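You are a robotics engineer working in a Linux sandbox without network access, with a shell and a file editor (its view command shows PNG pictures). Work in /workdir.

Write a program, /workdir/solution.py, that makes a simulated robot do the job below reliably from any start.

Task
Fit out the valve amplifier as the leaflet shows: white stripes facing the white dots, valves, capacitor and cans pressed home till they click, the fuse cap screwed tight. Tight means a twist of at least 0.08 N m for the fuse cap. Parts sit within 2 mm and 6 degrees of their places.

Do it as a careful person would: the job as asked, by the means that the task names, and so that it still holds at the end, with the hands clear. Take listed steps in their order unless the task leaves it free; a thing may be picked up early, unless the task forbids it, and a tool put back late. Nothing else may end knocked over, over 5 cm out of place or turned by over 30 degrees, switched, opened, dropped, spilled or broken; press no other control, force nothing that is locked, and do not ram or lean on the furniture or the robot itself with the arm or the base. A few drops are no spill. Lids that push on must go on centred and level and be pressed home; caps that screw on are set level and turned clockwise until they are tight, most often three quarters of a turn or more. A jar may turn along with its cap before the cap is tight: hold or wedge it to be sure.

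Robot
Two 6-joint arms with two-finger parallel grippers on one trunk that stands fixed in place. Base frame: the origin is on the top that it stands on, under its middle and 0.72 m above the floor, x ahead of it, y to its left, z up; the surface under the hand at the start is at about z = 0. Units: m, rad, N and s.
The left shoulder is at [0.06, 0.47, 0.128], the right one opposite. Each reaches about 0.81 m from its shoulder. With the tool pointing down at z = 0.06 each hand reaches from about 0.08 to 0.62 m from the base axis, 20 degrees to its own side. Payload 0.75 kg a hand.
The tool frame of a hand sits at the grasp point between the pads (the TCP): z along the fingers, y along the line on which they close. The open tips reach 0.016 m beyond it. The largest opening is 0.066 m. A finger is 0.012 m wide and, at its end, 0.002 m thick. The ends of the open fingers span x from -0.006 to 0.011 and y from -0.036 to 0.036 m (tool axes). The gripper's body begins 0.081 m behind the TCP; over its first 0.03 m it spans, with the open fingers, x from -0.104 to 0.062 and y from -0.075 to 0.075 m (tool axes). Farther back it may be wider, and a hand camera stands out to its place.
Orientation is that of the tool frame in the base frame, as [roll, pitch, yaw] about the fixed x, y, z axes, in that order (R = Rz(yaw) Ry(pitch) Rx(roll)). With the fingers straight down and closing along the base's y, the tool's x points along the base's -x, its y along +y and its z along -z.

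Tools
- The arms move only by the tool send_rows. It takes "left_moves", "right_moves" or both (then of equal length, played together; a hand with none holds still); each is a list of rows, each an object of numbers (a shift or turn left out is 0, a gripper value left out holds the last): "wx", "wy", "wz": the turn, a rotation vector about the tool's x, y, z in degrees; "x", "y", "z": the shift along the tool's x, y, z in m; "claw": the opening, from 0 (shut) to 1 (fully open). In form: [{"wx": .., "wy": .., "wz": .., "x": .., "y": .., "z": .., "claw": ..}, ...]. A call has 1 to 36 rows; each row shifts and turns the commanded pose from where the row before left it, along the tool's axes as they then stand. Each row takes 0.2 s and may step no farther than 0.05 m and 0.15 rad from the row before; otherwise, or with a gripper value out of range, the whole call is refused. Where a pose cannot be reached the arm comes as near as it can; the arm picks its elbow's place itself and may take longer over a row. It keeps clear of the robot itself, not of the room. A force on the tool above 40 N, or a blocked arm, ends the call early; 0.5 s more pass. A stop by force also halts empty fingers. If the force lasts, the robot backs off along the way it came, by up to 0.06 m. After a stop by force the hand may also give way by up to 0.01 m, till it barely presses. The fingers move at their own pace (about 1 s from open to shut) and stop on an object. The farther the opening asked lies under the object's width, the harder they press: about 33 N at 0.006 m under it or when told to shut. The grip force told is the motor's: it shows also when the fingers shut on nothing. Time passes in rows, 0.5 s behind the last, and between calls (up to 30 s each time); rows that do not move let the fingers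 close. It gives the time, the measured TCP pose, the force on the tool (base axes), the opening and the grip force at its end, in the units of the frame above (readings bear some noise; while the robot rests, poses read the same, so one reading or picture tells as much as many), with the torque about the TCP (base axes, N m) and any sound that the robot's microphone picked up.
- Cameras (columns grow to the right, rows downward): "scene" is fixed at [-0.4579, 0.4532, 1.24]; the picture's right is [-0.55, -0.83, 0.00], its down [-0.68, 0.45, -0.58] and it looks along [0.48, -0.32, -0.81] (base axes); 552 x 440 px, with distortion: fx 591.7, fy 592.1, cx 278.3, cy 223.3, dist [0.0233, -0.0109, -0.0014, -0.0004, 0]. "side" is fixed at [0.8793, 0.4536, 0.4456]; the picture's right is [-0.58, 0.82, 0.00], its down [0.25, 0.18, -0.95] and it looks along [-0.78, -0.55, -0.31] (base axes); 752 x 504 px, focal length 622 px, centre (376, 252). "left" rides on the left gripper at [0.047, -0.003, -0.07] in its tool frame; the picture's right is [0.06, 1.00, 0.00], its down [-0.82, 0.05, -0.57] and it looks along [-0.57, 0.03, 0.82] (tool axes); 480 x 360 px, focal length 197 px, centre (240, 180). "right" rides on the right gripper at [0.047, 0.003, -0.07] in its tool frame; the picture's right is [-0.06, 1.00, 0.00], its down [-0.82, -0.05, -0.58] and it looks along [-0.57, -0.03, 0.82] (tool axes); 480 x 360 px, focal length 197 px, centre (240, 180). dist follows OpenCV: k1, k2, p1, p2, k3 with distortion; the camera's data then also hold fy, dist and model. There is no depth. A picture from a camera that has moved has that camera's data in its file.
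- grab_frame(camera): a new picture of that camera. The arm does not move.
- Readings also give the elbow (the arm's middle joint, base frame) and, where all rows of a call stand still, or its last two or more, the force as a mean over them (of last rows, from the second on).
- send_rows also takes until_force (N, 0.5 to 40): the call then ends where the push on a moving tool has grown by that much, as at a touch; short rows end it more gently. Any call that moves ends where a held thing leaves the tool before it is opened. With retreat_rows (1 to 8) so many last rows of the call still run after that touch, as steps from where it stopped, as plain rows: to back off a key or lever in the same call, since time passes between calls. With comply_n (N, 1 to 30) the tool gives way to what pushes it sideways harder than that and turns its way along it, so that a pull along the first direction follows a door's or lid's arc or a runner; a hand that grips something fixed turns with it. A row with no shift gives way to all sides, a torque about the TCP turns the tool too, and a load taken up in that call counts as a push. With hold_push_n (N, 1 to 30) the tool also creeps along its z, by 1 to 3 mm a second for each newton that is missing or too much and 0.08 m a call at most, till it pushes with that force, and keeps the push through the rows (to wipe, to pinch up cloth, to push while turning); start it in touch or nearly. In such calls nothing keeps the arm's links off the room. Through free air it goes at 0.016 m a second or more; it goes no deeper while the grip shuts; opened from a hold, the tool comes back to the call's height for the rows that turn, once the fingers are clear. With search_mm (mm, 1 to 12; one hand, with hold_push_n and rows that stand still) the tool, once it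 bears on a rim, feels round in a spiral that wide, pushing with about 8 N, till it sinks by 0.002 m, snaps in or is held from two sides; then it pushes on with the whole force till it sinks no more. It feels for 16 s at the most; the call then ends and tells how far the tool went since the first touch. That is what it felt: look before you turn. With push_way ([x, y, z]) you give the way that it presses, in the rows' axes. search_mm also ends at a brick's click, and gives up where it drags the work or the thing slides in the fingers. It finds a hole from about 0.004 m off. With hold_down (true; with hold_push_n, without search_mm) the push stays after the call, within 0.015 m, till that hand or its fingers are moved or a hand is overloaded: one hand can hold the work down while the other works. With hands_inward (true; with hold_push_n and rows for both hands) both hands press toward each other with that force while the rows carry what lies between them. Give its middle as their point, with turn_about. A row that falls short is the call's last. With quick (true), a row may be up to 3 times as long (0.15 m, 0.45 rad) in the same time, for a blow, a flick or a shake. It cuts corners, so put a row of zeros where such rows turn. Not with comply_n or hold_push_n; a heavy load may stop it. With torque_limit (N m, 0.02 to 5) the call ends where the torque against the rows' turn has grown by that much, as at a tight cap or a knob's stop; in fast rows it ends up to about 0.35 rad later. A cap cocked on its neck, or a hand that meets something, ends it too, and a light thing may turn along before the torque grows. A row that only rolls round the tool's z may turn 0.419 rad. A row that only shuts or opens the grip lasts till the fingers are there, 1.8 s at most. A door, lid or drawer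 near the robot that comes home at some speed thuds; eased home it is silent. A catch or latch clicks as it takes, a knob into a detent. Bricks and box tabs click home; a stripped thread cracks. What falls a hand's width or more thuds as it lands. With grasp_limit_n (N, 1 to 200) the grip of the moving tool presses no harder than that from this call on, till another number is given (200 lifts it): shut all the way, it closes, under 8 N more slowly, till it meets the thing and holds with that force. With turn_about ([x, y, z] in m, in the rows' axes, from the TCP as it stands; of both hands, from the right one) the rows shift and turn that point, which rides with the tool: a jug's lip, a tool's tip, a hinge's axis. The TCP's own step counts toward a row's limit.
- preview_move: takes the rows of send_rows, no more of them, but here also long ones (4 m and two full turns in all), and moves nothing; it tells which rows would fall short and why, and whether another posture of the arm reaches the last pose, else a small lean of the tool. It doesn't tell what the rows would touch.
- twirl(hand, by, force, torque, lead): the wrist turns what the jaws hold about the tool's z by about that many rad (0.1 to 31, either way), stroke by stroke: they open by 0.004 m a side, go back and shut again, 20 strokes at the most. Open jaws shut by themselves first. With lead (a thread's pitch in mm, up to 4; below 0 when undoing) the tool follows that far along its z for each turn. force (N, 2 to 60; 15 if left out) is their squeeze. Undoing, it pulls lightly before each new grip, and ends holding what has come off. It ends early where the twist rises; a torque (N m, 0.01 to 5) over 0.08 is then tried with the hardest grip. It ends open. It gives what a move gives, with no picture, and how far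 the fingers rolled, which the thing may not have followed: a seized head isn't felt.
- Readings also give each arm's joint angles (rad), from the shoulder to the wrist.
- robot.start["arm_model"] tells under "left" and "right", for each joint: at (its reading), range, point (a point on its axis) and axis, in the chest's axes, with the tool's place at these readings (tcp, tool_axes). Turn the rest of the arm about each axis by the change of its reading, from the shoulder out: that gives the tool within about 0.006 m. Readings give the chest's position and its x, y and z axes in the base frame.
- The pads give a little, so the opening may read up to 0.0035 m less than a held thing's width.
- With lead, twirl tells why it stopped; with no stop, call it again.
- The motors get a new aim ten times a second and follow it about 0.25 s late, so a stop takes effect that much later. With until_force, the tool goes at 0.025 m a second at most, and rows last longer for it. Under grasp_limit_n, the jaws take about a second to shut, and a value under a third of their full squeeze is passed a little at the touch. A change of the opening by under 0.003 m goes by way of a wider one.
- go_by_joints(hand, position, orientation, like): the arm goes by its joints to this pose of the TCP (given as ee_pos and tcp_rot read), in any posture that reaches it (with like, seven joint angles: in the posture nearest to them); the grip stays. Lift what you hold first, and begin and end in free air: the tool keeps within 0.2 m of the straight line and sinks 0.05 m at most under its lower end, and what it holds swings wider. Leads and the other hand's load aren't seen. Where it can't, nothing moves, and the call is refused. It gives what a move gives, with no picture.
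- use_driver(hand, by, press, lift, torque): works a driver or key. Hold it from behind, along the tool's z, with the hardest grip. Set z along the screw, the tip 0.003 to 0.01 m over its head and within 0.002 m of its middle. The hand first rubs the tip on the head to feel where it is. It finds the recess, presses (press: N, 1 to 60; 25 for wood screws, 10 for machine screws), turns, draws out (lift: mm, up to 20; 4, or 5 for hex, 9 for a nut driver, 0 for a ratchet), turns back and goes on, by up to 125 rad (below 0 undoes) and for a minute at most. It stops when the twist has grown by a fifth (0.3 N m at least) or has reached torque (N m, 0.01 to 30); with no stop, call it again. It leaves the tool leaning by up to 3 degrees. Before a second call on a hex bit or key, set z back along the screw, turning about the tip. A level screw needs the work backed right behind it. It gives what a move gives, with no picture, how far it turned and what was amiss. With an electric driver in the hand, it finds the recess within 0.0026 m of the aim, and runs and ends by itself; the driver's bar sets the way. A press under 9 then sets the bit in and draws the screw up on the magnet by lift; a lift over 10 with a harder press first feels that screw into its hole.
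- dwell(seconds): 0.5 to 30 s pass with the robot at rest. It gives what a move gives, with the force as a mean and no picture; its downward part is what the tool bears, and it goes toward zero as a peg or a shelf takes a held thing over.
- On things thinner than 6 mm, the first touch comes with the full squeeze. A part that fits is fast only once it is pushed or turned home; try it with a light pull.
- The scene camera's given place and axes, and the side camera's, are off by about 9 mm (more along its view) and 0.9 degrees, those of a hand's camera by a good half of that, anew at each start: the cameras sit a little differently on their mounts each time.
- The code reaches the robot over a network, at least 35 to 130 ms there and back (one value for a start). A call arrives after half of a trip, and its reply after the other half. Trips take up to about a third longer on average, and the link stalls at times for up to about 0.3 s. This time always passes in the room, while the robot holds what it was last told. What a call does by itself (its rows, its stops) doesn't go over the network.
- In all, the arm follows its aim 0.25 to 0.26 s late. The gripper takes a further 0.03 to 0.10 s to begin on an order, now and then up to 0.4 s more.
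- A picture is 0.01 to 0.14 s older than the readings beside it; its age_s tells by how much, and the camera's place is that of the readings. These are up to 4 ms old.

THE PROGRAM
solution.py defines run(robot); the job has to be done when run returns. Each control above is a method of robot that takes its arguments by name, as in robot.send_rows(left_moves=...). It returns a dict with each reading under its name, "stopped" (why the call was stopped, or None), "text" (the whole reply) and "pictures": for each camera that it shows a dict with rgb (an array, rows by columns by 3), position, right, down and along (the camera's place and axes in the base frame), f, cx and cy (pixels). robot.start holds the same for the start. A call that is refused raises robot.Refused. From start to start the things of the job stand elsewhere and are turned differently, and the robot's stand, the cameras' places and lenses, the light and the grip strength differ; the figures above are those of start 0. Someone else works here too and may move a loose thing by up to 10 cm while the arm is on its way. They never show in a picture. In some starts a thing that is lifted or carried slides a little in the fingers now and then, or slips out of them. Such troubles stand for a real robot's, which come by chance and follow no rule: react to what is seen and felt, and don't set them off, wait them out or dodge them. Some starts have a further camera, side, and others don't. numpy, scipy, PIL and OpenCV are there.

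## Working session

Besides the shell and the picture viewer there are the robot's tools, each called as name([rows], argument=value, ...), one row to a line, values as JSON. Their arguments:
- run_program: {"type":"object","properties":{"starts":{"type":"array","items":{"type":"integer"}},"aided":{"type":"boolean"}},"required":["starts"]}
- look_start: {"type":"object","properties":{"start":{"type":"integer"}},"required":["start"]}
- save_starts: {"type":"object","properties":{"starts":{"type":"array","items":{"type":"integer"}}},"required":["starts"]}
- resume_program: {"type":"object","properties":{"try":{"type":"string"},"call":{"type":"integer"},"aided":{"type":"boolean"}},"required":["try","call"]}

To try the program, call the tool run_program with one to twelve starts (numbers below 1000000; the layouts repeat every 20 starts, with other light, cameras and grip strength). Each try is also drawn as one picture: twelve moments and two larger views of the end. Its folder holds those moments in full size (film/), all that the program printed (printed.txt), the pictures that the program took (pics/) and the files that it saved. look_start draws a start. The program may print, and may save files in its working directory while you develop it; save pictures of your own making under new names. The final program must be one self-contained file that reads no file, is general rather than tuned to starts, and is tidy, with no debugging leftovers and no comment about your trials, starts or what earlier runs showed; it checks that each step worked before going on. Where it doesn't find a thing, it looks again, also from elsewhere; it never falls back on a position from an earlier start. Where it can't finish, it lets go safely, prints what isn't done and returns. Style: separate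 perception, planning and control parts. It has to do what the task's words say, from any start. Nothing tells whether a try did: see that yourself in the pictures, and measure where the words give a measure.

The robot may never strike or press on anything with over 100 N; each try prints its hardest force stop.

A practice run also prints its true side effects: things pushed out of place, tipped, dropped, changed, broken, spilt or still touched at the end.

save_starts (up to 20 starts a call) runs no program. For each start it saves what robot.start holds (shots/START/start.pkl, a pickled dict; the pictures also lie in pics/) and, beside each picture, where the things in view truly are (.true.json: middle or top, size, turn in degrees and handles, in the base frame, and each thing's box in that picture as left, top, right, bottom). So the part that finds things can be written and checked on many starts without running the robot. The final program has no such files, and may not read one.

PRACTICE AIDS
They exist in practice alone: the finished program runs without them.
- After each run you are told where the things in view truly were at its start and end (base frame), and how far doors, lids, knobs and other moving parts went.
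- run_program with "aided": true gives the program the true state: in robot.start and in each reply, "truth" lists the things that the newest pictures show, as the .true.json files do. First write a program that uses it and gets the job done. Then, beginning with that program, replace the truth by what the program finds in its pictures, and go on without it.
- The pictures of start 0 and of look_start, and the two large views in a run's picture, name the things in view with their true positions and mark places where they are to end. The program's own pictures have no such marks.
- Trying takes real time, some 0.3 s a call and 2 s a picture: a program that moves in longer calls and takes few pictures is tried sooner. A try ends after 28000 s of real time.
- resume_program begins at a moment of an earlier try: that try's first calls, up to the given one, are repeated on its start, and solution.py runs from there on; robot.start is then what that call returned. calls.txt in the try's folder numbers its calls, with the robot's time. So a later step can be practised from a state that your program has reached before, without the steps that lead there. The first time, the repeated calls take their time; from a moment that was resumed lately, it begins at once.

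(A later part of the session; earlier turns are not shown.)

```bash
cd /workdir && cat src/80_job.py src/90_run.py; echo ------; cat instr.py; echo -----; cat inj4.py w.py tail.py; echo ----; cat ij.py
```

```text
# ---------------------------------------------------------------------------
# The job: the leaflet's steps in their order, taken up again after each setback.
# ---------------------------------------------------------------------------

class Job:
    """Fits out the amplifier."""

    EASY_STRETCH, FULL_STRETCH = 0.96, 0.985
    PATIENCE = 8  # setbacks in a row

    def __init__(self, robot):
        self.chassis = Fixture("chassis", chassis_shape(), DECK)
        boards = {"left": Fixture("large board", large_board_shape(), BOARD, LARGE_BOARD_KIT),
                  "right": Fixture("small board", small_board_shape(), BOARD, SMALL_BOARD_KIT, LEAFLET_ROOM)}
        self.parts = [part for board in boards.values() for part in board.parts]
        self.seats = leaflet(self.chassis)
        self.hands = [Hand(robot, name, self.chassis, boards) for name in ("right", "left")]
        self.active = self.hands[1]

    def undone(self):
        return [seat for seat in self.seats if not any(part.seat is seat and part.fast for part in self.parts)]

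    def part_for(self, seat):
        """The part that is in the seat already, else the spare one that has come farthest."""
        parts = [part for part in self.parts if part.kind is seat.kind and part.seat in (seat, None)]
        return max(parts, key=lambda part: (part.seat is seat, part is self.active.load, part.host is self.chassis))

    def stretch(self, hand, thing):
        return hand.arm.workspace.stretch(hand.eye.where(thing) @ shift(z=clearing(thing.kind)) @ grasp(thing.kind))

    def hands_for(self, thing, limit):
        """The hands that reach a part or a seat, the nearer one first; at least one."""
        nearer, other = sorted(self.hands, key=lambda hand: self.stretch(hand, thing))
        return [nearer, other] if self.stretch(other, thing) < limit else [nearer]

    def waiting_place(self, taker):
        """A free spot for the active hand's load, within easy reach of the hand that is to take it on."""
        eye, load = self.active.eye, self.active.load

        def free(spot):
            at = eye.where(spot)[:2, 3]
            return norm(at) > 0.11 and all(
                norm(eye.where(part)[:2, 3] - at) > part.kind.radius + load.kind.radius + 15 * MM
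                for part in self.parts if part is not load and not part.lost)

        strain = lambda spot: max(self.stretch(self.active, spot), self.stretch(taker, spot), 0.93)
        return min(waiting_places(load, self.chassis), key=lambda spot: (not free(spot), strain(spot)))

    def use(self, hand):
        if hand is not self.active:
            self.active.rest()
        self.active = hand
        return hand

    def hand_over(self):
        """Passes a fallen part from the active hand to the other, which gets it the right way up."""
        giver, part = self.active, self.active.load
        taker = next(hand for hand in self.hands if hand is not giver)
        offered, held = giver.offer(), part.place
        part.put(self.chassis, offered)
        try:
            taker.accept(part)
        except Trouble:
            part.put(giver.eye, held, fallen=True)
            taker.back_off()
            taker.rest()
            raise
        try:
            giver.back_off()
            giver.rest()
        finally:
            self.active = taker

    def stand_down(self, taker):
        if self.active.load.fallen:
            self.active.lay_down()
        else:
            self.active.deliver(self.waiting_place(taker))

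    def advance(self, seat):
        """Takes the next action on the way to filling a seat."""
        for hand in self.hands:
            if not hand.album:
                return self.use(hand).survey()
        hand, part, fitters = self.active, self.part_for(seat), self.hands_for(seat, self.EASY_STRETCH)
        good_hold = hand.load is part and hand.fumbles < hand.FUMBLES
        if good_hold and part.fallen:
            self.hand_over()
        elif good_hold and hand in fitters:
            hand.deliver(seat)
        elif hand.load:
            self.stand_down(hand if hand in fitters else fitters[0])
        elif part.seat:
            self.use(fitters[0]).refasten(part)
        elif part.lost:
            self.use(self.hands_for(part, 0)[0]).search(part)
        elif part.fallen:
            self.use(self.hands_for(part, 0)[0]).gather(part)
        else:
            takers = self.hands_for(part, self.FULL_STRETCH)
            self.use(next((hand for hand in takers if hand in fitters), takers[0])).pick(part)

    def heed_sounds(self, seat):
        """A pop tells that something came loose: the topmost part at that seat has to be pressed again."""
        if any("pop" in hand.arm.sounds for hand in self.hands):
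            stack = [part for part in self.parts if part.seat and norm((part.place - seat.place)[:2, 3]) < 10 * MM]
            if stack:
                max(stack, key=lambda part: self.seats.index(part.seat)).fast = False
        for hand in self.hands:
            hand.arm.sounds.clear()

    def work(self):
        setbacks, fewest, shaken = 0, len(self.seats), False
        for _ in range(200):
            undone = self.undone()
            if len(undone) < fewest:
                setbacks, fewest = 0, len(undone)
            if not undone or setbacks >= self.PATIENCE:
                return
            try:
                if shaken:
                    self.active.recover()
                else:
                    self.advance(undone[0])
                shaken = False
            except Trouble as trouble:
                print(f"Setback: {trouble}.")
                setbacks, shaken = setbacks + 1, True
            self.heed_sounds(undone[0])

    def withdraw(self):
        """Stands down whatever is still held and takes the hand clear."""
        hand = self.active
        for _ in range(3):
            try:
                hand.recover()
                if hand.load:
                    self.stand_down(hand)
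                return hand.rest()
            except Trouble as trouble:
                print(f"Setback: {trouble}.")
        with contextlib.suppress(Trouble):
            if hand.load:
                hand.arm.press(4)
                hand.arm.grip(hand.arm.opening + 15 * MM)
                hand.arm.rise(shift(z=0.08) @ hand.arm.tool)


def run(robot):
    job = Job(robot)
    job.work()
    job.withdraw()
    undone = [seat.label for seat in job.undone()]
    print("Not fitted: " + ", ".join(undone) + "." if undone else "The amplifier is fitted out.")
------
LOG=[]; STATE={'t':0,'things':[]}; OUT=[]
def log(*a): OUT.append(' '.join(str(x) for x in a))
def note_truth(truth):
    known=STATE['things']
    for name in set(t['name'] for t in truth):
        new=[t for t in truth if t['name']==name]; old=[t for t in known if t['name']==name]
        if STATE.get('first',True): known+=new; continue
        pairs=sorted([(np.linalg.norm(np.array(a['centre'])-b['centre']),i,j) for i,a in enumerate(new) for j,b in enumerate(old)])
        ui,uj=set(),set()
        for d,i,j in pairs:
            if i in ui or j in uj: continue
            ui.add(i); uj.add(j); a,b=new[i],old[j]
            if d>0.0025 or abs(a['tilt']-b['tilt'])>1 or abs(wrap((a['yaw']-b['yaw'])*DEG))>2.5*DEG:
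                log('        T',name,a['centre'],'yaw',a['yaw'],'tilt',a['tilt'],'(%.0f mm)'%(d*1e3)); b.update(a)
        known+=[a for i,a in enumerate(new) if i not in ui]
    STATE['first']=False
def instrument(robot):
    if robot.start.get('truth'): note_truth(robot.start['truth'])
    def wrap_(cls,name,after):
        f=getattr(cls,name)
        def g(self,*a,**k):
            out=f(self,*a,**k); after(self,out,*a,**k); return out
        setattr(cls,name,g)
    def before(cls,name,fn):
        if not hasattr(cls,name): return
        f=getattr(cls,name)
        def g(self,*a,**k):
            fn(self,*a,**k); return f(self,*a,**k)
        setattr(cls,name,g)
    def read(self,out,reply):
        self.reply=reply; STATE['t']=reply['clock']; STATE['n']=STATE.get('n',0)+1
        if reply['stopped'] or reply.get('heard'): log('   ! t%.0f'%reply['clock'],self.name,(reply['stopped'] or '').replace('; the commanded pose is now the measured one','')[:150],'heard:',reply.get('heard'),'F',reply[self.name+'_wrist_force'],'Tz',reply[self.name+'_torque'][2],'w %.1f'%(self.opening*1e3),'p',reply[self.name+'_ee_pos'])
    wrap_(Arm,'_read',read)
    grab=robot.grab_frame
    def grab2(camera):
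        r=grab(camera=camera)
        if r.get('truth'): note_truth(r['truth'])
        STATE['truth']=r.get('truth'); return r
    robot.grab_frame=grab2
    def grabbed(self,out): STATE['d']=out; STATE['k']=len(LOG); LOG.append(dict(h=self.name,d=dict(out,rgb=cv2.imencode('.png',out['rgb'])[1]),r={k:v for k,v in self.reply.items() if k not in('pictures','text')},mount=[h.eye.mount for h in STATE['hands'] if h.arm is self][0],tool=self.tool,tag=STATE.get('tag'),kind=None,truth=STATE['truth']))
    wrap_(Arm,'grab',grabbed)
    wrap_(Eye,'calibrate',lambda s,o,*a: log('calib %.2f'%o,show(inverse(s.given_mount)@s.mount)))
    def ff(s,f,F,v,g,c):
        log('  [%d] t%.0f %s %.2f/%d %s'%(STATE['k'],STATE['t'],F.name,f.support,f.count,show(inverse(g)@f.pose)))
        if f.support>LOG[-1].get('support',0): LOG[-1].update(track=f.pose,F=F.name,parts=[(p.kind.name,p.place) for p in F.parts],support=f.support)
    wrap_(Eye,'_fit_fixture',ff)
    def fp(s,f,p,v,g,c):
        log('      %s %s %.2f/%d %s'%(p.kind.name,'held' if p.host is s else 'stands',f.support,f.count,show(inverse(g)@f.pose))); LOG[-1].update(fallen=p.fallen,kind=p.kind.name,part=f.pose,held=p.host is s,psupport=f.support)
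    wrap_(Eye,'_fit_part',fp)
    hr=globals()['roomiest']
    def hr2(eye,part,G):
        o=hr(eye,part,G); r=headroom(eye,eye.where(part)@G[o],part)
        if o or r<0: log('      GRASP',o,'room %.0f'%(r*1e3))
        return o
    globals()['roomiest']=hr2
    lc=globals()['lifted_clear']
    def lc2(eye,tool,part):
        o=lc(eye,tool,part)
        if o[2,3]>tool[2,3]: log('      RAISED %.0f'%((o-tool)[2,3]*1e3))
        return o
    globals()['lifted_clear']=lc2
    fs=globals()['find_stripe']
    def fs2(*a):
        o=fs(*a); log('      stripe %.1f (%.2f)'%(o[0]/DEG,o[1])); return o
    globals()['find_stripe']=fs2
    def sp(s,o,p,v,ext):
        log('  [%d] spot %s ext %.0f'%(STATE['k'],p.kind.name,ext*1e3))
        for g in o[:4]: log('        sighting ev %.0f sup %.2f'%(g.evidence,g.support),np.round(g.middle,3),g.host.name,'fallen' if g.fallen else 'upright',np.round((s.layout()[g.host]@g.place)[:3,2],2))
        LOG[-1].update(spot=p.kind.name,extent=ext,last=s.where(p),layout={f.name:w for f,w in s.layout().items()},host=p.host.name,standing=[(q.kind.name,q.host.name,q.place) for q in STATE['job'].parts if not q.lost and isinstance(q.host,Fixture)])
        if o: LOG[-1].update(kind=p.kind.name,part=s.layout()[o[0].host]@o[0].place,fallen=o[0].fallen)
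    wrap_(Eye,'spot',sp)
    for n in ('pick','carry','insert','screw','let_go','search','refasten','recover','gather','lay_down','offer','accept','back_off'):
        before(Hand,n,lambda s,p=None,*a,n=n,**k: (STATE.update(tag=n),log('== t%.0f'%STATE['t'],s.arm.name,n,getattr(p,'label',None) or p and p.kind.name),STATE.update(seat=p) if n=='carry' else 0))
    def sk(tag):
        def f(s,*a):
            for hand in STATE['hands']:
                if s in (hand.arm,hand) and hand.load: log('      foot',tag,'t%.0f'%STATE['t'],show(hand.offset(STATE['seat'])))
        return f
    before(Arm,'seek',sk('>seek')); wrap_(Arm,'seek',sk('seek>')); before(Arm,'press',sk('>press')); wrap_(Arm,'press',sk('press>'))
    wrap_(Hand,'insert',sk('end'))
    before(Arm,'feed',lambda s,*a: (STATE.update(feed=1),sk('>feed')(s))); wrap_(Arm,'feed',lambda s,o,*a: (STATE.update(feed=0),sk('feed>')(s)))
    def stepped(s,o,*a,**k):
        if STATE.get('feed'):
            hand=[h for h in STATE['hands'] if h.arm is s][0]
            if hand.load: log('         step',np.round(to_twist(hand.offset(STATE['seat']))[:3]*1e3,1),'F',s.reply[s.name+'_wrist_force'])
    wrap_(Arm,'move',stepped)
    wrap_(Eye,'_track',lambda s,o,F,v,f: LOG[-1].update(track=F.pose,tool=v.tool))
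    wrap_(Job,'__init__',lambda s,o,*a: STATE.update(hands=s.hands,job=s))
    init=Trouble.__init__
    def ti(self,*a): init(self,*a); log('TROUBLE t%.0f'%STATE['t'],a[0])
    Trouble.__init__=ti
def dump(robot):
    pickle.dump((robot.start,LOG),open('log.pkl','wb')); open('log.txt','w').write('\n'.join(OUT)+'\n')
-----
def run(robot):
    instrument(robot)
    try:
        job=Job(robot); job.PATIENCE=5; rng=np.random.default_rng(int(abs(robot.start['left_ee_pos'][0])*1e4)+SEED)
        seats={s.label:s for s in job.seats}; done=set()
        ca=Hand.carry
        def carry(s,seat):
            if seat.kind.name not in done:
                done.add(seat.kind.name); p=s.load
                a,b=route(s.eye,s.arm.tool,s.seating(seat,0.04))[:2]
                u=max(rng.uniform(-0.5,0.9),0); b=shift(*(b-a)[:3,3]*u)@a
                s.arm.move(a,b); log('INJECT',p.kind.name,np.round(s.eye.where(p)[:3,3],3))
                s.arm.send([{'claw':(p.kind.width+6*MM)/OPENING}]); s.arm.move(shift(z=0.03)@s.arm.tool); s.arm.grip(0)
                raise Trouble('slipped')
            return ca(s,seat)
        Hand.carry=carry
        for n in WHICH:
            job.seats=[seats[n]]; job.work(); print(n,'undone' if job.undone() else 'ok','t%.0f'%STATE['t'])
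            if job.active.load: job.withdraw()
        job.withdraw()
    finally:
        robot.grab_frame(camera='scene'); dump(robot)
SEED=1; WHICH=['rectifier','middle output valve','fuse']
plain_run=run
def run(robot):
    instrument(robot)
    try: plain_run(robot)
    finally:
        robot.grab_frame(camera='scene'); dump(robot)
----
import sys,re
for run in sys.argv[1:]:
    print('#####',run); on=False
    for l in open(f'runs/{run}/log.txt'):
        l=l.rstrip()
        if l.startswith('INJECT'): on=True
        if on and re.search(r'== .* (carry (?!waiting))',l): on=False; print(l)
        if l.startswith('TROUBLE') or on and (re.search('INJECT|GRASP|RAISED|spot|sighting|^==| T |   ! ',l) or '-v' in sys.argv) and not re.search('recover|let_go|insert|back_off',l): print(l[:150])
```

```bash
cd /workdir && python3 ij.py 035_start5 | head -150
```

```text
##### 035_start5
INJECT rectifier [0.234 0.107 0.128]
   ! t88 left  heard: thud F [0.4, -1.7, 0.1] Tz -0.02 w 44.2 p [0.2349, 0.1094, 0.2002]
TROUBLE t92 slipped
== t93 left search rectifier
        T rectifier valve [0.232, 0.086, 0.058] yaw -45.0 tilt 17 (172 mm)
  [13] spot rectifier ext 10
  [14] spot rectifier ext 220
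        sighting ev 9 sup 0.61 [0.236 0.089 0.055] large board upright [-0. -0.  1.]
        sighting ev 4 sup 0.48 [ 0.16  -0.095  0.081] chassis fallen [ 0.07  1.   -0.02]
        sighting ev 4 sup 0.47 [0.253 0.096 0.026] large board fallen [ 0.93 -0.36  0.01]
        sighting ev 3 sup 0.45 [0.24  0.099 0.025] large board fallen [-0.98 -0.21 -0.02]
  [15] spot rectifier ext 10
        sighting ev 13 sup 0.54 [0.247 0.082 0.025] chassis fallen [ 0.41  0.91 -0.08]
        sighting ev 12 sup 0.48 [0.236 0.099 0.055] large board upright [-0. -0.  1.]
        sighting ev 12 sup 0.48 [0.232 0.097 0.025] large board fallen [-0.21 -0.97  0.08]
        sighting ev 9 sup 0.49 [0.237 0.073 0.026] chassis fallen [-0.95 -0.31  0.06]
  [16] spot rectifier ext 220
        sighting ev 9 sup 0.46 [0.231 0.08  0.054] chassis upright [ 0. -0.  1.]
        sighting ev 7 sup 0.51 [0.229 0.07  0.027] chassis fallen [0.1  0.99 0.11]
        sighting ev 4 sup 0.49 [0.212 0.075 0.025] chassis fallen [-0.94 -0.12 -0.31]
        sighting ev 2 sup 0.50 [ 0.157 -0.029  0.082] chassis fallen [ 0.01 -1.    0.  ]
  [17] spot rectifier ext 10
  [18] spot rectifier ext 10
        sighting ev 10 sup 0.49 [0.237 0.077 0.025] chassis fallen [-0.14 -0.95  0.27]
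        sighting ev 8 sup 0.46 [0.216 0.078 0.023] chassis fallen [-0.66 -0.75 -0.06]
  [19] spot rectifier ext 220
        sighting ev 11 sup 0.47 [0.227 0.091 0.054] large board upright [0. 0. 1.]
        sighting ev 9 sup 0.47 [0.225 0.074 0.076] chassis fallen [ 0.26  0.96 -0.06]
        sighting ev 7 sup 0.51 [0.224 0.064 0.08 ] chassis fallen [-0.18 -0.98  0.  ]
        sighting ev 7 sup 0.46 [0.225 0.077 0.025] chassis fallen [-0.23 -0.96 -0.13]
  [20] spot rectifier ext 10
        sighting ev 14 sup 0.50 [0.238 0.098 0.053] large board upright [-0. -0.  1.]
        sighting ev 12 sup 0.46 [0.247 0.097 0.026] large board fallen [ 0.61 -0.77  0.16]
  [21] spot rectifier ext 10
        sighting ev 16 sup 0.56 [0.23  0.07  0.025] chassis fallen [-0.49 -0.86 -0.15]
        sighting ev 9 sup 0.50 [0.21  0.08  0.024] chassis fallen [-0.91 -0.42 -0.07]
  [22] spot rectifier ext 220
        sighting ev 15 sup 0.55 [0.227 0.073 0.053] chassis upright [ 0. -0.  1.]
        sighting ev 14 sup 0.50 [0.225 0.075 0.077] chassis fallen [ 0.21  0.97 -0.11]
        sighting ev 12 sup 0.50 [0.229 0.067 0.08 ] chassis fallen [-0.02 -1.    0.02]
        sighting ev 8 sup 0.60 [0.233 0.074 0.024] chassis fallen [-0.15  0.99  0.07]
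  [23] spot rectifier ext 10
        sighting ev 21 sup 0.68 [0.245 0.071 0.021] chassis fallen [-0.36  0.93  0.04]
        sighting ev 11 sup 0.49 [0.233 0.085 0.023] chassis fallen [-0.7  -0.71  0.02]
== t197 left gather rectifier
      GRASP 33 room -2
      RAISED 1
        T smoothing capacitor [0.284, 0.152, 0.038] yaw -90.0 tilt 0 (27 mm)
TROUBLE t204 the hand has no room round the rectifier
== t208 left gather rectifier
      GRASP 35 room -12
   ! t217 left stopped in row 4 (left hand): the force on the tool passed its limit at 40 N (the readings are from after the stop) heard: None F [-0.9
TROUBLE t217 stopped in row 4 (left hand): the force on the tool passed its limit at 40 N (the readings are from after the stop); the commanded pose i
== t219 left gather rectifier
      GRASP 35 room -4
        T rectifier valve [0.232, 0.16, 0.027] yaw 0.0 tilt 87 (80 mm)
TROUBLE t222 the rectifier isn't where it was
== t226 left search rectifier
  [27] spot rectifier ext 220
        sighting ev 26 sup 0.65 [0.24  0.174 0.031] large board fallen [ 0.15 -0.99 -0.01]
        sighting ev 9 sup 0.47 [0.266 0.192 0.03 ] large board fallen [-0.94  0.34  0.05]
        sighting ev 7 sup 0.55 [0.292 0.177 0.063] large board upright [0. 0. 1.]
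        sighting ev 4 sup 0.48 [0.262 0.167 0.029] large board fallen [ 0.98 -0.18 -0.01]
  [28] spot rectifier ext 10
        sighting ev 41 sup 0.65 [0.232 0.167 0.031] large board fallen [ 0.18 -0.98  0.06]
        sighting ev 18 sup 0.52 [0.238 0.168 0.029] large board fallen [-0.19  0.97  0.13]
== t247 left gather rectifier
      GRASP 1 room 34
        T output valve [0.261, 0.22, 0.056] yaw -65.0 tilt 2 (1 mm)
        T rectifier valve [0.213, 0.159, 0.073] yaw -4.0 tilt 87 (50 mm)
        T output valve [0.26, 0.221, 0.056] yaw -66.0 tilt 0 (1 mm)
== t271 left offer None
        T rectifier valve [0.251, -0.036, 0.239] yaw -103.0 tilt 47 (259 mm)
== t275 right accept rectifier
== t301 right carry waiting rectifier
        T rectifier valve [0.228, -0.065, 0.138] yaw -140.0 tilt 3 (108 mm)
        T rectifier valve [0.227, -0.065, 0.118] yaw -90.0 tilt 0 (20 mm)
        T rectifier valve [0.229, -0.063, 0.105] yaw -89.0 tilt 0 (13 mm)
== t328 right pick rectifier
        T rectifier valve [0.229, -0.063, 0.154] yaw -89.0 tilt 0 (49 mm)
== t349 right carry rectifier
INJECT output valve [0.253 0.082 0.15 ]
TROUBLE t412 slipped
== t413 left search output valve
        T output valve [0.25, 0.14, 0.025] yaw 178.0 tilt 91 (112 mm)
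  [49] spot output valve ext 220
        sighting ev 12 sup 0.50 [0.256 0.12  0.057] large board upright [0. 0. 1.]
        sighting ev 10 sup 0.65 [0.266 0.111 0.028] large board fallen [0.05 0.97 0.24]
        sighting ev 10 sup 0.61 [ 0.296 -0.023  0.079] chassis fallen [0.04 1.   0.08]
        sighting ev 9 sup 0.63 [0.293 0.179 0.057] large board upright [0. 0. 1.]
  [50] spot output valve ext 10
  [51] spot output valve ext 10
        sighting ev 14 sup 0.47 [0.281 0.12  0.031] large board fallen [ 0.12 -0.99 -0.07]
        sighting ev 8 sup 0.47 [0.264 0.13  0.029] large board fallen [-0.09 -0.99  0.08]
  [52] spot output valve ext 220
        sighting ev 14 sup 0.55 [0.25  0.175 0.058] large board upright [-0. -0.  1.]
        sighting ev 10 sup 0.53 [0.247 0.123 0.029] large board fallen [-0.26 -0.96 -0.07]
        sighting ev 7 sup 0.57 [0.25  0.133 0.058] large board upright [-0. -0.  1.]
        sighting ev 7 sup 0.46 [0.247 0.123 0.029] large board fallen [ 0.09  1.   -0.04]
  [53] spot output valve ext 10
        sighting ev 21 sup 0.52 [0.25  0.171 0.028] large board fallen [-0.03 -1.    0.05]
        sighting ev 14 sup 0.46 [0.261 0.168 0.029] large board fallen [-0.18 -0.98 -0.09]
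== t473 left gather output valve
TROUBLE t491 the output valve isn't in the fingers
== t495 left gather output valve
TROUBLE t507 the output valve isn't in the fingers
== t510 left gather output valve
   ! t523 left stopped in row 1 (left hand): the held thing left the tool heard: None F [-0.2, 0.4, 0.9] Tz -0.06 w 0.0 p [0.2538, 0.1833, 0.0491]
TROUBLE t524 the output valve isn't in the fingers
== t526 left gather output valve
        T smoothing capacitor [0.288, 0.149, 0.038] yaw -93.0 tilt 0 (5 mm)
        T output valve [0.251, 0.131, 0.025] yaw 171.0 tilt 92 (9 mm)
   ! t533 left stopped in row 4 (left hand): the force on the tool passed its limit at 49 N (the readings are from after the stop) heard: None F [-2.5
TROUBLE t533 stopped in row 4 (left hand): the force on the tool passed its limit at 49 N (the readings are from after the stop); the commanded pose i
== t533 left pick fuse
        T ceramic fuse [0.193, 0.14, 0.073] yaw -89.0 tilt 1 (48 mm)
INJECT fuse [0.192 0.148 0.117]
   ! t555 left  heard: thud F [0.1, -1.0, 1.6] Tz -0.01 w 11.7 p [0.1939, 0.1477, 0.156]
TROUBLE t558 slipped
== t560 left search fuse
        T ceramic fuse [0.192, 0.141, 0.025] yaw -90.0 tilt 0 (48 mm)
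  [64] spot fuse ext 10
        sighting ev 4 sup 0.51 [0.192 0.152 0.015] large board fallen [ 0.77  0.64 -0.01]
  [65] spot fuse ext 220
        sighting ev 12 sup 0.84 [ 0.29  -0.017  0.08 ] chassis upright [0. 0. 1.]
        sighting ev 12 sup 0.65 [0.252 0.115 0.017] large board fallen [ 0.99 -0.1  -0.02]
        sighting ev 11 sup 0.84 [0.252 0.111 0.03 ] large board upright [-0.  0.  1.]
        sighting ev 7 sup 0.67 [0.251 0.119 0.017] large board fallen [-0.98 -0.19 -0.02]
      RAISED 48
  [66] spot fuse ext 10
        sighting ev 8 sup 0.57 [ 0.294 -0.003  0.064] chassis fallen [0.98 0.16 0.08]
        sighting ev 8 sup 0.68 [ 0.288 -0.009  0.077] chassis upright [ 0. -0.  1.]
        sighting ev 6 sup 0.73 [ 0.279 -0.007  0.064] chassis fallen [-0.19 -0.98  0.  ]
        sighting ev 5 sup 0.63 [ 0.295 -0.009  0.064] chassis fallen [-0.84 -0.54 -0.01]
  [67] spot fuse ext 10
        sighting ev 7 sup 0.78 [0.253 0.123 0.015] large board fallen [-0.97  0.24  0.02]
        sighting ev 7 sup 0.63 [0.251 0.105 0.028] large board upright [-0.  0.  1.]
        sighting ev 6 sup 0.71 [0.264 0.112 0.015] large board fallen [ 0.92 -0.39  0.  ]
        sighting ev 6 sup 0.70 [0.264 0.112 0.015] large board fallen [-0.92  0.4  -0.  ]
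  [68] spot fuse ext 220
        sighting ev 8 sup 0.87 [0.244 0.103 0.021] large board upright [0. 0. 1.]
        sighting ev 4 sup 0.75 [0.248 0.015 0.077] chassis upright [ 0. -0.  1.]
        sighting ev 4 sup 0.63 [ 0.259 -0.045  0.064] chassis fallen [ 0.01 -1.   -0.1 ]
        sighting ev 4 sup 0.72 [0.246 0.001 0.064] chassis fallen [-0.06 -1.    0.01]
      RAISED 1
  [69] spot fuse ext 10
        sighting ev 10 sup 0.77 [0.253 0.108 0.015] large board fallen [-0.34 -0.94 -0.03]
        sighting ev 10 sup 0.62 [0.245 0.097 0.019] large board upright [-0. -0.  1.]
        sighting ev 10 sup 0.74 [0.254 0.107 0.015] large board fallen [ 0.14  0.99 -0.04]Exception ignored on flushing sys.stdout:
BrokenPipeError: [Errno 32] Broken pipe
```

```bash
cd /workdir && cat lv.py; cat dbg.py; cat inj2.py; cat inj3.py; cat inj1.py; diff src_v4/70_hand.py src/70_hand.py | head -150
```

```text
# view logged pictures with overlays: python3 lv.py RUN k1 k2 ... [-s scale] [-c cols] [--crop l t r b]
import sys,argparse
from dcore import *
ap=argparse.ArgumentParser(); ap.add_argument('run'); ap.add_argument('ks',type=int,nargs='+'); ap.add_argument('-s',type=float,default=1); ap.add_argument('-c',type=int,default=3); ap.add_argument('--crop',type=int,nargs=4); ap.add_argument('-n',action='store_true'); ap.add_argument('-o',default='v/a.png')
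def load(run):
    start,LOG=pickle.load(open(f'runs/{run}/log.pkl','rb'))
    for e in LOG:
        if e['d']['rgb'].ndim<3: e['d']['rgb']=cv2.imdecode(e['d']['rgb'],1)
    return start,LOG
KINDS={k.name:k for k in (RECTIFIER,OUTPUT,CAPACITOR,FUSE,CAP,PREAMP,CAN)}
SHAPES={'chassis':chassis_shape(),'large board':large_board_shape(),'small board':small_board_shape()}
def tool_of(e):
    if 'tool' in e: return e['tool']
    h=e['h']; return pose(Rotation.from_euler('xyz',e['r'][h+'_tcp_rot']).as_matrix(),e['r'][h+'_ee_pos'])
def view_of(e):
    eye=Eye.__new__(Eye); eye.mount=e['mount']; return eye.view(e['d'],tool_of(e),e['r'][e['h']+'_gripper_width'])
if __name__=='__main__':
    a=ap.parse_args(); start,LOG=load(a.run); ims=[]
    for k in a.ks:
        e=LOG[k]; v=view_of(e); things=[]
        if 'track' in e and not a.n: things=[(SHAPES[e['F']],e['track'])]
        if e.get('kind') and not a.n: things.append((KINDS[e['kind']].side_shape if e.get('fallen') else KINDS[e['kind']].shape,e['part']))
        im=overlay(v,things,scale=3)
        if a.crop: l,t,r,b=[3*x for x in a.crop]; im=im[t:b,l:r]
        im=cv2.resize(im,None,fx=a.s/3,fy=a.s/3,interpolation=cv2.INTER_AREA); cv2.putText(im,str(k),(3,14),0,0.5,(0,255,255),1); ims.append(im)
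    while len(ims)%a.c and len(ims)>a.c: ims.append(ims[0]*0)
    cv2.imwrite(a.o,np.vstack([np.hstack(ims[i:i+a.c]) for i in range(0,len(ims),a.c)]))
# ---- development helpers -------------------------------------------------
import pickle, time
np.set_printoptions(suppress=True)
def wrap(angle): return (angle + np.pi) % (2 * np.pi) - np.pi
def show(m):
    v=to_twist(m); return 'mm %s deg %s'%(np.round(v[:3]*1e3,1),np.round(np.degrees(v[3:]),1))
def overlay(view,things,scale=2,gamma=0.7,hide=()):
    pic=view.picture
    im=((pic.rgb[...,::-1]/255.)**gamma*255).astype(np.uint8); im=cv2.resize(im,None,fx=scale,fy=scale,interpolation=cv2.INTER_CUBIC)
    if things:
        P,_=visible_edges(list(things),list(hide),view.camera[:3,3]); q=apply(inverse(view.camera),P); q=q[q[:,2]>0.005]; u=pic.project(q); u=u[pic.shows(u)]
        for p in u: cv2.circle(im,tuple(np.round((p+.5)*scale-.5).astype(int).tolist()),1 if scale>2 else 0,(0,255,0),-1)
    return im[::-1,::-1].copy()
def truth_pose(truth,name):
    t=[t for t in truth if name in t['name']][0]; return flat(t['centre'][0],t['centre'][1],np.radians(t['yaw']))
def down(x,y,z,yaw=0,pitch=0):
    return shift(x,y,z)@turn(z=yaw*DEG)@turn(y=pitch*DEG)@turn(y=np.pi)
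plain_run=run
def run(robot):
    instrument(robot)
    try:
        job=Job(robot); job.PATIENCE=3
        seats={s.label:s for s in job.seats}; done=set()
        def once(k):
            if k in done: return False
            done.add(k); log('INJECT',k); return True
        ca=Hand.carry
        def carry(s,seat):
            if once(seat.kind.name):
                if seat.kind in(CAPACITOR,CAN): s.arm.move(shift(-0.004,0.005,0.02)@s.arm.tool)
                s.arm.send([{'claw':(seat.kind.width+10*MM)/OPENING}]); s.arm.move(shift(z=0.06)@s.arm.tool); s.arm.grip(0)
                raise Trouble('slipped')
            return ca(s,seat)
        Hand.carry=carry
        for n in 'rectifier','capacitor','fuse','fuse cap','left preamp valve','left can':
            job.seats=[seats[n]]; job.work(); print(n,'undone' if job.undone() else 'ok')
            if job.active.load: job.withdraw()
        job.withdraw()
    finally:
        robot.grab_frame(camera='scene'); dump(robot)
plain_run=run
def run(robot):
    instrument(robot)
    todo={'rectifier':[14],'output valve':[5,0,18],'capacitor':[16],'fuse':[4],'fuse cap':[5.5],'preamp valve':[12,0,5],'can':[5,15]}
    dr=Arm.draw
    def draw(s,start,height):
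        hand=[h for h in STATE['hands'] if h.arm is s][0]; k=hand.load.kind
        d=todo[k.name].pop(0) if todo[k.name] else 0
        if d:
            log('INJECT slide',d); up=start@shift(z=-d*MM)
            s.grip(k.width+10*MM); dr(s,start,d*MM); s.settle(up,1*MM,1.2*MM,6); s.grip(0); start=up
        dr(s,start,height)
    Arm.draw=draw
    try: plain_run(robot)
    finally:
        robot.grab_frame(camera='scene'); dump(robot)
plain_run=run
def run(robot):
    instrument(robot)
    try:
        job=Job(robot)
        job.seats=[s for s in job.seats if s.label in('capacitor','left preamp valve','left can')]
        for s in job.seats: s.place=s.place@turn(z=45*DEG)
        done=set()
        def once(k):
            if k in done: return False
            done.add(k); log('INJECT',k); return True
        ap,ca=Hand.approach,Hand.carry
        def approach(s,p,*a):
            if p.kind is CAPACITOR and once('board'):
                t=s.eye.tracks[p.host]; t.pose=t.pose@flat(-0.05,0.04,12*DEG); p.host.pose=t.pose
            if p.kind is CAN and once('can'): p.place=p.place@shift(0.05,-0.06)
            return ap(s,p,*a)
        def carry(s,seat):
            if seat.kind is PREAMP and once('chassis'):
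                t=s.eye.tracks[seat.host]; t.pose=t.pose@flat(0.06,0.03,-10*DEG); seat.host.pose=t.pose
            if seat.kind in (CAN,CAPACITOR) and once('slide '+seat.kind.name):
                c=shift(z=11*MM); s.load.place=c@shift(x=3*MM,z=4*MM)@turn(y=7*DEG)@inverse(c)@s.load.place
            return ca(s,seat)
        Hand.approach,Hand.carry=approach,carry
        job.work(); job.withdraw(); print([s.label for s in job.undone()])
    finally:
        robot.grab_frame(camera='scene'); dump(robot)
15c15
<         self.ready = False
---
>         self.album = []    # shots of the survey, to tell later what has changed
17d16
<         self.searches = 0
46c45
<     def views(self, x, y, first=0):
---
>     def views(self, x, y):
48,49c47
<         poses = survey_poses(x, y)
<         for where in poses[first % len(poses):] + poses[:first % len(poses)]:
---
>         for where in survey_poses(x, y):
55c53
<         shots = []
---
>         album = []
59,60c57,59
<             shots.append((self.arm.grab(), self.arm.opening))
<             if len(shots) >= 3 and self.eye.calibrate(shots) > 0.55:
---
>             self.eye.look()
>             album.append(self.eye.shot)
>             if len(album) >= 3 and self.eye.calibrate(album) > 0.55:
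64,66c63,66
<         self.find(self.chassis)
<         self.find(self.board)
<         self.ready = True
---
>         for fixture in self.chassis, self.board:
>             self.find(fixture)
>             album.append(self.eye.shot)
>         self.album = album
79a80,91
>     def hints(self, part):
>         """Where a lost part may be, and whether fallen: on its board, or where the survey's views have changed."""
>         last = self.eye.where(part)[:3, 3]
>         if part.host is part.board:
>             yield apply(self.eye.layout()[part.board] @ part.home, (0, 0, part.kind.height / 2)), False
>         for shot in sorted(self.album, key=lambda shot: norm(shot.tool[:3, 3] - last - (30 * MM, 0, 0))):
>             self.travel(shot.tool, shot.opening)
>             self.arm.settle(shot.tool, 2 * MM, 3 * MM, 3)
>             view = self.follow(part.host, self.eye.look())
>             view.changed = view.picture.changes(Picture(shot.data))
>             yield from [(hint.middle, hint.fallen) for hint in self.eye.spot(part, view, 0.22)[:2] if hint.evidence > 5]
> 
81c93
<         """Looks for a lost part from above, then closely at each likely spot; next time it looks elsewhere."""
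---
>         """Looks closely at each spot where a lost part may be; next time it looks elsewhere."""
83,95c95,107
<         last, (x, y) = (part.host, part.place), self.eye.where(part)[:2, 3]
<         self.searches += 1
<         tried = []
<         for view in self.views(min(x + 0.03, 0.32), y, self.searches - 1):
<             for host, place in self.eye.spot(part, self.follow(last[0], view))[:3]:
<                 if all(host is not other or norm(place[:2, 3] - at) > 8 * MM for other, at in tried):
<                     tried.append((host, place[:2, 3]))
<                     part.put(host, place)
<                     self.find(host)
<                     self.travel(self.over(part, clearing(part.kind) + 25 * MM))
<                     if self.eye.check_standing(part, self.follow(host, self.eye.look()), 0.5):
<                         return
<                     part.lose(*last)
---
>         last, tried = (part.host, part.place), []
>         for middle, fallen in self.hints(part):
>             if all(norm(middle - other) > 6 * MM for other in tried):
>                 tried.append(middle)
>                 part.lose(*self.eye.ground(middle))
>                 self.find(part.host)
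>                 above = shift(z=part.kind.height + 45 * MM) @ pointing_down(*self.eye.where(part)[:3, 3])
>                 self.travel(lifted_clear(self.eye, above, part), gape(part) + 15 * MM)
>                 for seen in self.eye.spot(part, self.follow(part.host, self.eye.look()), 10 * MM)[:1]:
>                     as_hinted = seen.fallen == fallen and norm(seen.middle - middle) < 8 * MM
>                     if seen.support > 0.5 and (as_hinted or seen.evidence > 20):
>                         return part.put(seen.host, seen.place, seen.fallen)
>                 part.lose(*last)
106c118,119
<         if not part.seat and not self.eye.check_standing(part, view):
---
>         check = self.eye.check_loose if part.fallen else self.eye.check_standing
>         if not part.seat and not check(part, view):
119c132
<         if seen and part.kind.striped:
---
>         if seen and part.kind.striped and not part.fallen:
129c142
<         if not part.kind.width * (1 - slack) - 1.5 * MM < self.arm.opening < part.kind.width + 2 * MM:
---
>         if not part.kind.width * (1 - slack) - 1.5 * MM < self.arm.opening < 2 * part.kind.radius + 2 * MM:
134,136c147,149
<     def over(self, part, height, yaw=0.0):
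<         """The tool's pose that height above its grasp on a standing part."""
<         return self.eye.where(part) @ shift(z=height) @ turn(z=yaw) @ grasp(part.kind)
---
>     def over(self, part, hold, height=0.0):
>         """The tool's pose that far back from a grasp on a part."""
>         return self.eye.where(part) @ hold @ shift(z=-height)
138,139c151,152
<     def hover(self, part, yaw=0.0, back=0.0):
<         """Goes over a standing part with open fingers and looks at it."""
---
>     def hover(self, part, hold):
>         """Goes over a part with open fingers and looks at it."""
141c154
<         self.travel(self.over(part, clearing(part.kind) + 18 * MM, yaw) @ shift(x=back), part.kind.width + 18 * MM)
---
>         self.travel(lifted_clear(self.eye, self.over(part, hold, clearing(part.kind) + 18 * MM), part), gape(part))
145,147c158,161
<         """Turns a valve's frame to its stripe, looking from the sides as well if need be."""
<         for side in 0, -45 * DEG, 45 * DEG:
<             self.eye.check_stripe(valve, self.hover(valve, side, back=0 if valve.stripe_seen else 30 * MM))
---
>         """Turns a valve's frame to its stripe, looking from all round if need be."""
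>         for side in np.array([0, -45, 45, 115, 180, -115]) * DEG:
>             back = shift(x=0 if valve.stripe_seen else 30 * MM)
>             self.eye.check_stripe(valve, self.hover(valve, grasp(valve.kind, side) @ back))
150c164
<         valve.place = valve.place @ turn(z=80 * DEG)  # the stripe is at the back: a side grasp brings it round
---
>         valve.place = valve.place @ turn(z=80 * DEG)  # held in the hand, it shows another side each time
152,154c166,170
<     def descend(self, part, yaw=0.0):
<         self.arm.settle(self.over(part, clearing(part.kind), yaw), 3 * MM, 12 * MM, 3, stride=0.03)
<         self.arm.move(self.over(part, 2 * MM, yaw), stride=0.015)
---
>     def descend(self, part, hold):
>         if headroom(self.eye, self.over(part, hold), part) < -12 * MM:
>             raise Trouble(f"the hand has no room round the {part.kind.name}")
>         self.arm.settle(self.over(part, hold, clearing(part.kind)), 3 * MM, 12 * MM, 3, stride=0.03)
>         self.arm.move(self.over(part, hold, 2 * MM), stride=0.015)
156c172
<     def close_on(self, part, yaw=0.0):
---
>     def close_on(self, part, hold):
158c174
<         self.arm.settle(self.over(part, 0, yaw), 1.1 * MM, 2 * MM, 5)
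---
>         self.arm.settle(self.over(part, hold), 1.1 * MM, 2 * MM, 5)
160c176,183
<         self.feel(part, slack=0.1)
---
>         self.feel(part, slack=0.25 if part.fallen else 0.1)
> 
>     def lift(self, part, place):
>         """Lifts a gripped part, which sits at that place in the tool's frame."""
>         origin = self.eye.where(part) @ inverse(place)
```

```bash
cd /workdir && python3 ij.py 035_start14 | cut -c1-140 | grep -v "sighting ev [0-9] " | head -90
```

```text
##### 035_start14
INJECT rectifier [0.309 0.248 0.14 ]
TROUBLE t85 slipped
== t86 left search rectifier
        T rectifier valve [0.29, 0.326, 0.027] yaw -9.0 tilt 87 (88 mm)
        T output valve [0.252, 0.322, 0.056] yaw -69.0 tilt 0 (1 mm)
  [13] spot rectifier ext 10
  [14] spot rectifier ext 220
        sighting ev 27 sup 0.67 [0.293 0.329 0.028] large board fallen [0.14 0.99 0.04]
        sighting ev 22 sup 0.60 [0.288 0.298 0.059] large board upright [-0. -0.  1.]
        sighting ev 16 sup 0.49 [0.286 0.332 0.029] large board fallen [ 0.06 -1.    0.  ]
        sighting ev 11 sup 0.49 [0.313 0.333 0.029] large board fallen [ 1.   -0.01  0.04]
  [15] spot rectifier ext 10
        sighting ev 39 sup 0.65 [0.292 0.329 0.028] large board fallen [0.13 0.99 0.03]
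        sighting ev 21 sup 0.51 [0.29  0.327 0.027] large board fallen [ 0.23  0.97 -0.11]
        sighting ev 11 sup 0.47 [0.281 0.33  0.027] large board fallen [-0.97  0.25 -0.07]
        sighting ev 11 sup 0.49 [0.292 0.34  0.059] large board upright [ 0. -0.  1.]
== t108 left gather rectifier
      GRASP 1 room 9
TROUBLE t119 the rectifier isn't where it was
== t122 left search rectifier
  [18] spot rectifier ext 10
  [19] spot rectifier ext 220
        sighting ev 27 sup 0.67 [0.294 0.328 0.028] large board fallen [0.14 0.99 0.03]
        sighting ev 21 sup 0.58 [0.289 0.296 0.059] large board upright [-0. -0.  1.]
        sighting ev 11 sup 0.47 [0.29  0.296 0.059] large board upright [-0. -0.  1.]
  [20] spot rectifier ext 10
        sighting ev 37 sup 0.62 [0.292 0.329 0.029] large board fallen [0.13 0.99 0.02]
        sighting ev 14 sup 0.52 [0.284 0.33  0.028] large board fallen [-0.96  0.1  -0.26]
        sighting ev 14 sup 0.50 [0.289 0.338 0.029] large board fallen [ 0.89  0.45 -0.02]
== t145 left gather rectifier
      GRASP 1 room 10
   ! t171 left stopped in row 5 (left hand): the held thing left the tool heard: None F [1.9, -0.6, 1.4] Tz -0.02 w 0.0 p [0.3132, 0.293, 0.
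TROUBLE t171 stopped in row 5 (left hand): the held thing left the tool; the commanded pose is now the measured one
== t175 left search rectifier
        T rectifier valve [0.287, 0.319, 0.027] yaw -7.0 tilt 87 (8 mm)
  [23] spot rectifier ext 10
  [24] spot rectifier ext 220
        sighting ev 39 sup 0.69 [0.287 0.321 0.028] large board fallen [-0.09  1.    0.04]
        sighting ev 16 sup 0.53 [0.291 0.292 0.059] large board upright [-0. -0.  1.]
  [25] spot rectifier ext 10
        sighting ev 24 sup 0.57 [0.289 0.321 0.024] large board fallen [-0.09  1.    0.03]
== t198 left gather rectifier
        T rectifier valve [0.288, 0.316, 0.076] yaw -7.0 tilt 87 (49 mm)
== t218 left offer None
        T rectifier valve [0.257, 0.234, 0.189] yaw 30.0 tilt 82 (143 mm)
== t222 right accept rectifier
TROUBLE t228 the rectifier doesn't show in the other hand
== t235 left offer None
== t236 right accept rectifier
TROUBLE t242 the rectifier doesn't show in the other hand
== t249 left lay_down None
        T rectifier valve [0.263, 0.234, 0.188] yaw 32.0 tilt 82 (6 mm)
```

```bash
cd /workdir && python3 ij.py 035_start18 | cut -c1-140 | grep -v "sighting ev [0-9] " | head -120
```

```text
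##### 035_start18
INJECT rectifier [0.322 0.283 0.145]
   ! t85 left  heard: thud F [-3.8, 2.6, -2.2] Tz -0.01 w 44.4 p [0.3225, 0.2842, 0.218]
TROUBLE t88 slipped
== t90 left search rectifier
        T rectifier valve [0.295, 0.324, 0.027] yaw -156.0 tilt 87 (88 mm)
  [13] spot rectifier ext 10
  [14] spot rectifier ext 220
        sighting ev 28 sup 0.61 [0.296 0.334 0.038] large board fallen [-0.25  0.97  0.05]
        sighting ev 13 sup 0.56 [0.308 0.34  0.037] large board fallen [ 0.18 -0.98 -0.01]
        sighting ev 10 sup 0.48 [0.288 0.333 0.036] large board fallen [ 0.3  -0.95  0.07]
  [15] spot rectifier ext 10
        sighting ev 18 sup 0.51 [0.298 0.334 0.027] large board fallen [-0.19  0.98  0.08]
  [16] spot rectifier ext 10
        sighting ev 30 sup 0.61 [0.295 0.332 0.029] large board fallen [-0.27  0.96  0.07]
        sighting ev 27 sup 0.58 [0.295 0.332 0.028] large board fallen [-0.28  0.96  0.07]
== t116 left gather rectifier
        T smoothing capacitor [0.253, 0.237, 0.038] yaw -90.0 tilt 0 (8 mm)
        T smoothing capacitor [0.231, 0.228, 0.038] yaw -89.0 tilt 0 (24 mm)
TROUBLE t128 the large board isn't where it was
== t131 left gather rectifier
TROUBLE t152 the large board isn't where it was
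== t156 left gather rectifier
TROUBLE t176 the large board isn't where it was
== t180 left gather rectifier
TROUBLE t200 the large board isn't where it was
== t200 left pick output valve
        T output valve [0.326, 0.242, 0.105] yaw -144.0 tilt 0 (49 mm)
INJECT output valve [0.305 0.109 0.148]
TROUBLE t243 slipped
== t245 left search output valve
        T output valve [0.286, 0.026, 0.084] yaw 171.0 tilt 93 (221 mm)
  [33] spot output valve ext 220
        sighting ev 18 sup 0.55 [0.313 0.099 0.076] chassis fallen [-0.11 -0.97 -0.19]
        sighting ev 16 sup 0.63 [0.298 0.047 0.076] chassis fallen [-0.08 -1.   -0.02]
        sighting ev 14 sup 0.57 [0.298 0.046 0.077] chassis fallen [-0.06 -1.    0.02]
        sighting ev 12 sup 0.52 [0.296 0.016 0.075] chassis fallen [0.05 0.99 0.15]
  [34] spot output valve ext 10
        sighting ev 21 sup 0.58 [0.313 0.098 0.075] chassis fallen [-0.07 -1.   -0.07]
== t264 left gather output valve
      GRASP 6 room 7
        T output valve [0.285, 0.023, 0.084] yaw 171.0 tilt 92 (3 mm)
TROUBLE t276 the chassis isn't where it was
== t279 left gather output valve
      GRASP 6 room 6
TROUBLE t308 the output valve isn't in the fingers
== t311 left gather output valve
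      GRASP 6 room 7
        T amplifier chassis [0.243, 0.008, 0.058] yaw -98.0 tilt 0 (3 mm)
        T output valve [0.288, 0.022, 0.084] yaw 165.0 tilt 91 (3 mm)
TROUBLE t328 the output valve isn't in the fingers
== t331 left gather output valve
      GRASP 32 room 0
        T amplifier chassis [0.244, 0.015, 0.058] yaw -97.0 tilt 0 (7 mm)
        T output valve [0.287, 0.028, 0.084] yaw 171.0 tilt 91 (6 mm)
TROUBLE t346 the output valve isn't in the fingers
== t346 left pick fuse
   ! t352 left stopped in row 8 (left hand): the force on the tool passed its limit at 40 N (the readings are from after the stop) heard: No
TROUBLE t352 stopped in row 8 (left hand): the force on the tool passed its limit at 40 N (the readings are from after the stop); the comman
== t354 left pick fuse
        T ceramic fuse [0.192, 0.239, 0.075] yaw -90.0 tilt 0 (50 mm)
INJECT fuse [0.218 0.191 0.124]
TROUBLE t382 slipped
== t385 left search fuse
        T ceramic fuse [0.21, 0.173, 0.072] yaw -90.0 tilt 0 (68 mm)
  [48] spot fuse ext 220
        sighting ev 15 sup 0.72 [0.214 0.182 0.08 ] chassis upright [0. 0. 1.]
        sighting ev 15 sup 0.72 [0.214 0.182 0.08 ] chassis upright [0. 0. 1.]
        sighting ev 13 sup 0.77 [0.335 0.323 0.027] large board upright [0. 0. 1.]
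        sighting ev 12 sup 0.66 [0.306 0.295 0.027] large board upright [0. 0. 1.]
  [49] spot fuse ext 10
        sighting ev 12 sup 0.82 [0.218 0.192 0.073] chassis upright [-0. -0.  1.]
  [50] spot fuse ext 220
        sighting ev 16 sup 0.77 [0.214 0.183 0.08 ] chassis upright [0. 0. 1.]
        sighting ev 16 sup 0.78 [0.322 0.023 0.067] chassis fallen [0.07 0.99 0.09]
        sighting ev 16 sup 0.75 [0.214 0.182 0.08 ] chassis upright [0. 0. 1.]
        sighting ev 15 sup 0.73 [0.306 0.293 0.027] large board upright [0. 0. 1.]
  [51] spot fuse ext 10
        sighting ev 22 sup 0.91 [0.319 0.04  0.039] chassis fallen [-0.09 -1.   -0.  ]
        sighting ev 22 sup 0.91 [0.319 0.04  0.039] chassis fallen [0.09 1.   0.  ]
        sighting ev 12 sup 0.68 [0.309 0.06  0.039] chassis fallen [ 0.86 -0.5   0.01]
        sighting ev 11 sup 0.65 [0.309 0.059 0.039] chassis fallen [-0.86  0.51 -0.01]
== t440 right gather fuse
      GRASP 18 room -103
TROUBLE t459 the hand has no room round the fuse
== t463 right gather fuse
      GRASP 51 room -103
TROUBLE t470 the hand has no room round the fuse
== t472 right gather fuse
      GRASP 18 room -103
TROUBLE t480 the hand has no room round the fuse
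```

```bash
cd /workdir && python3 lv.py 035_start18 14 16 17 18 33 34 35 36 37 -c 3 -s 1.2
```

```text
(no output)
```

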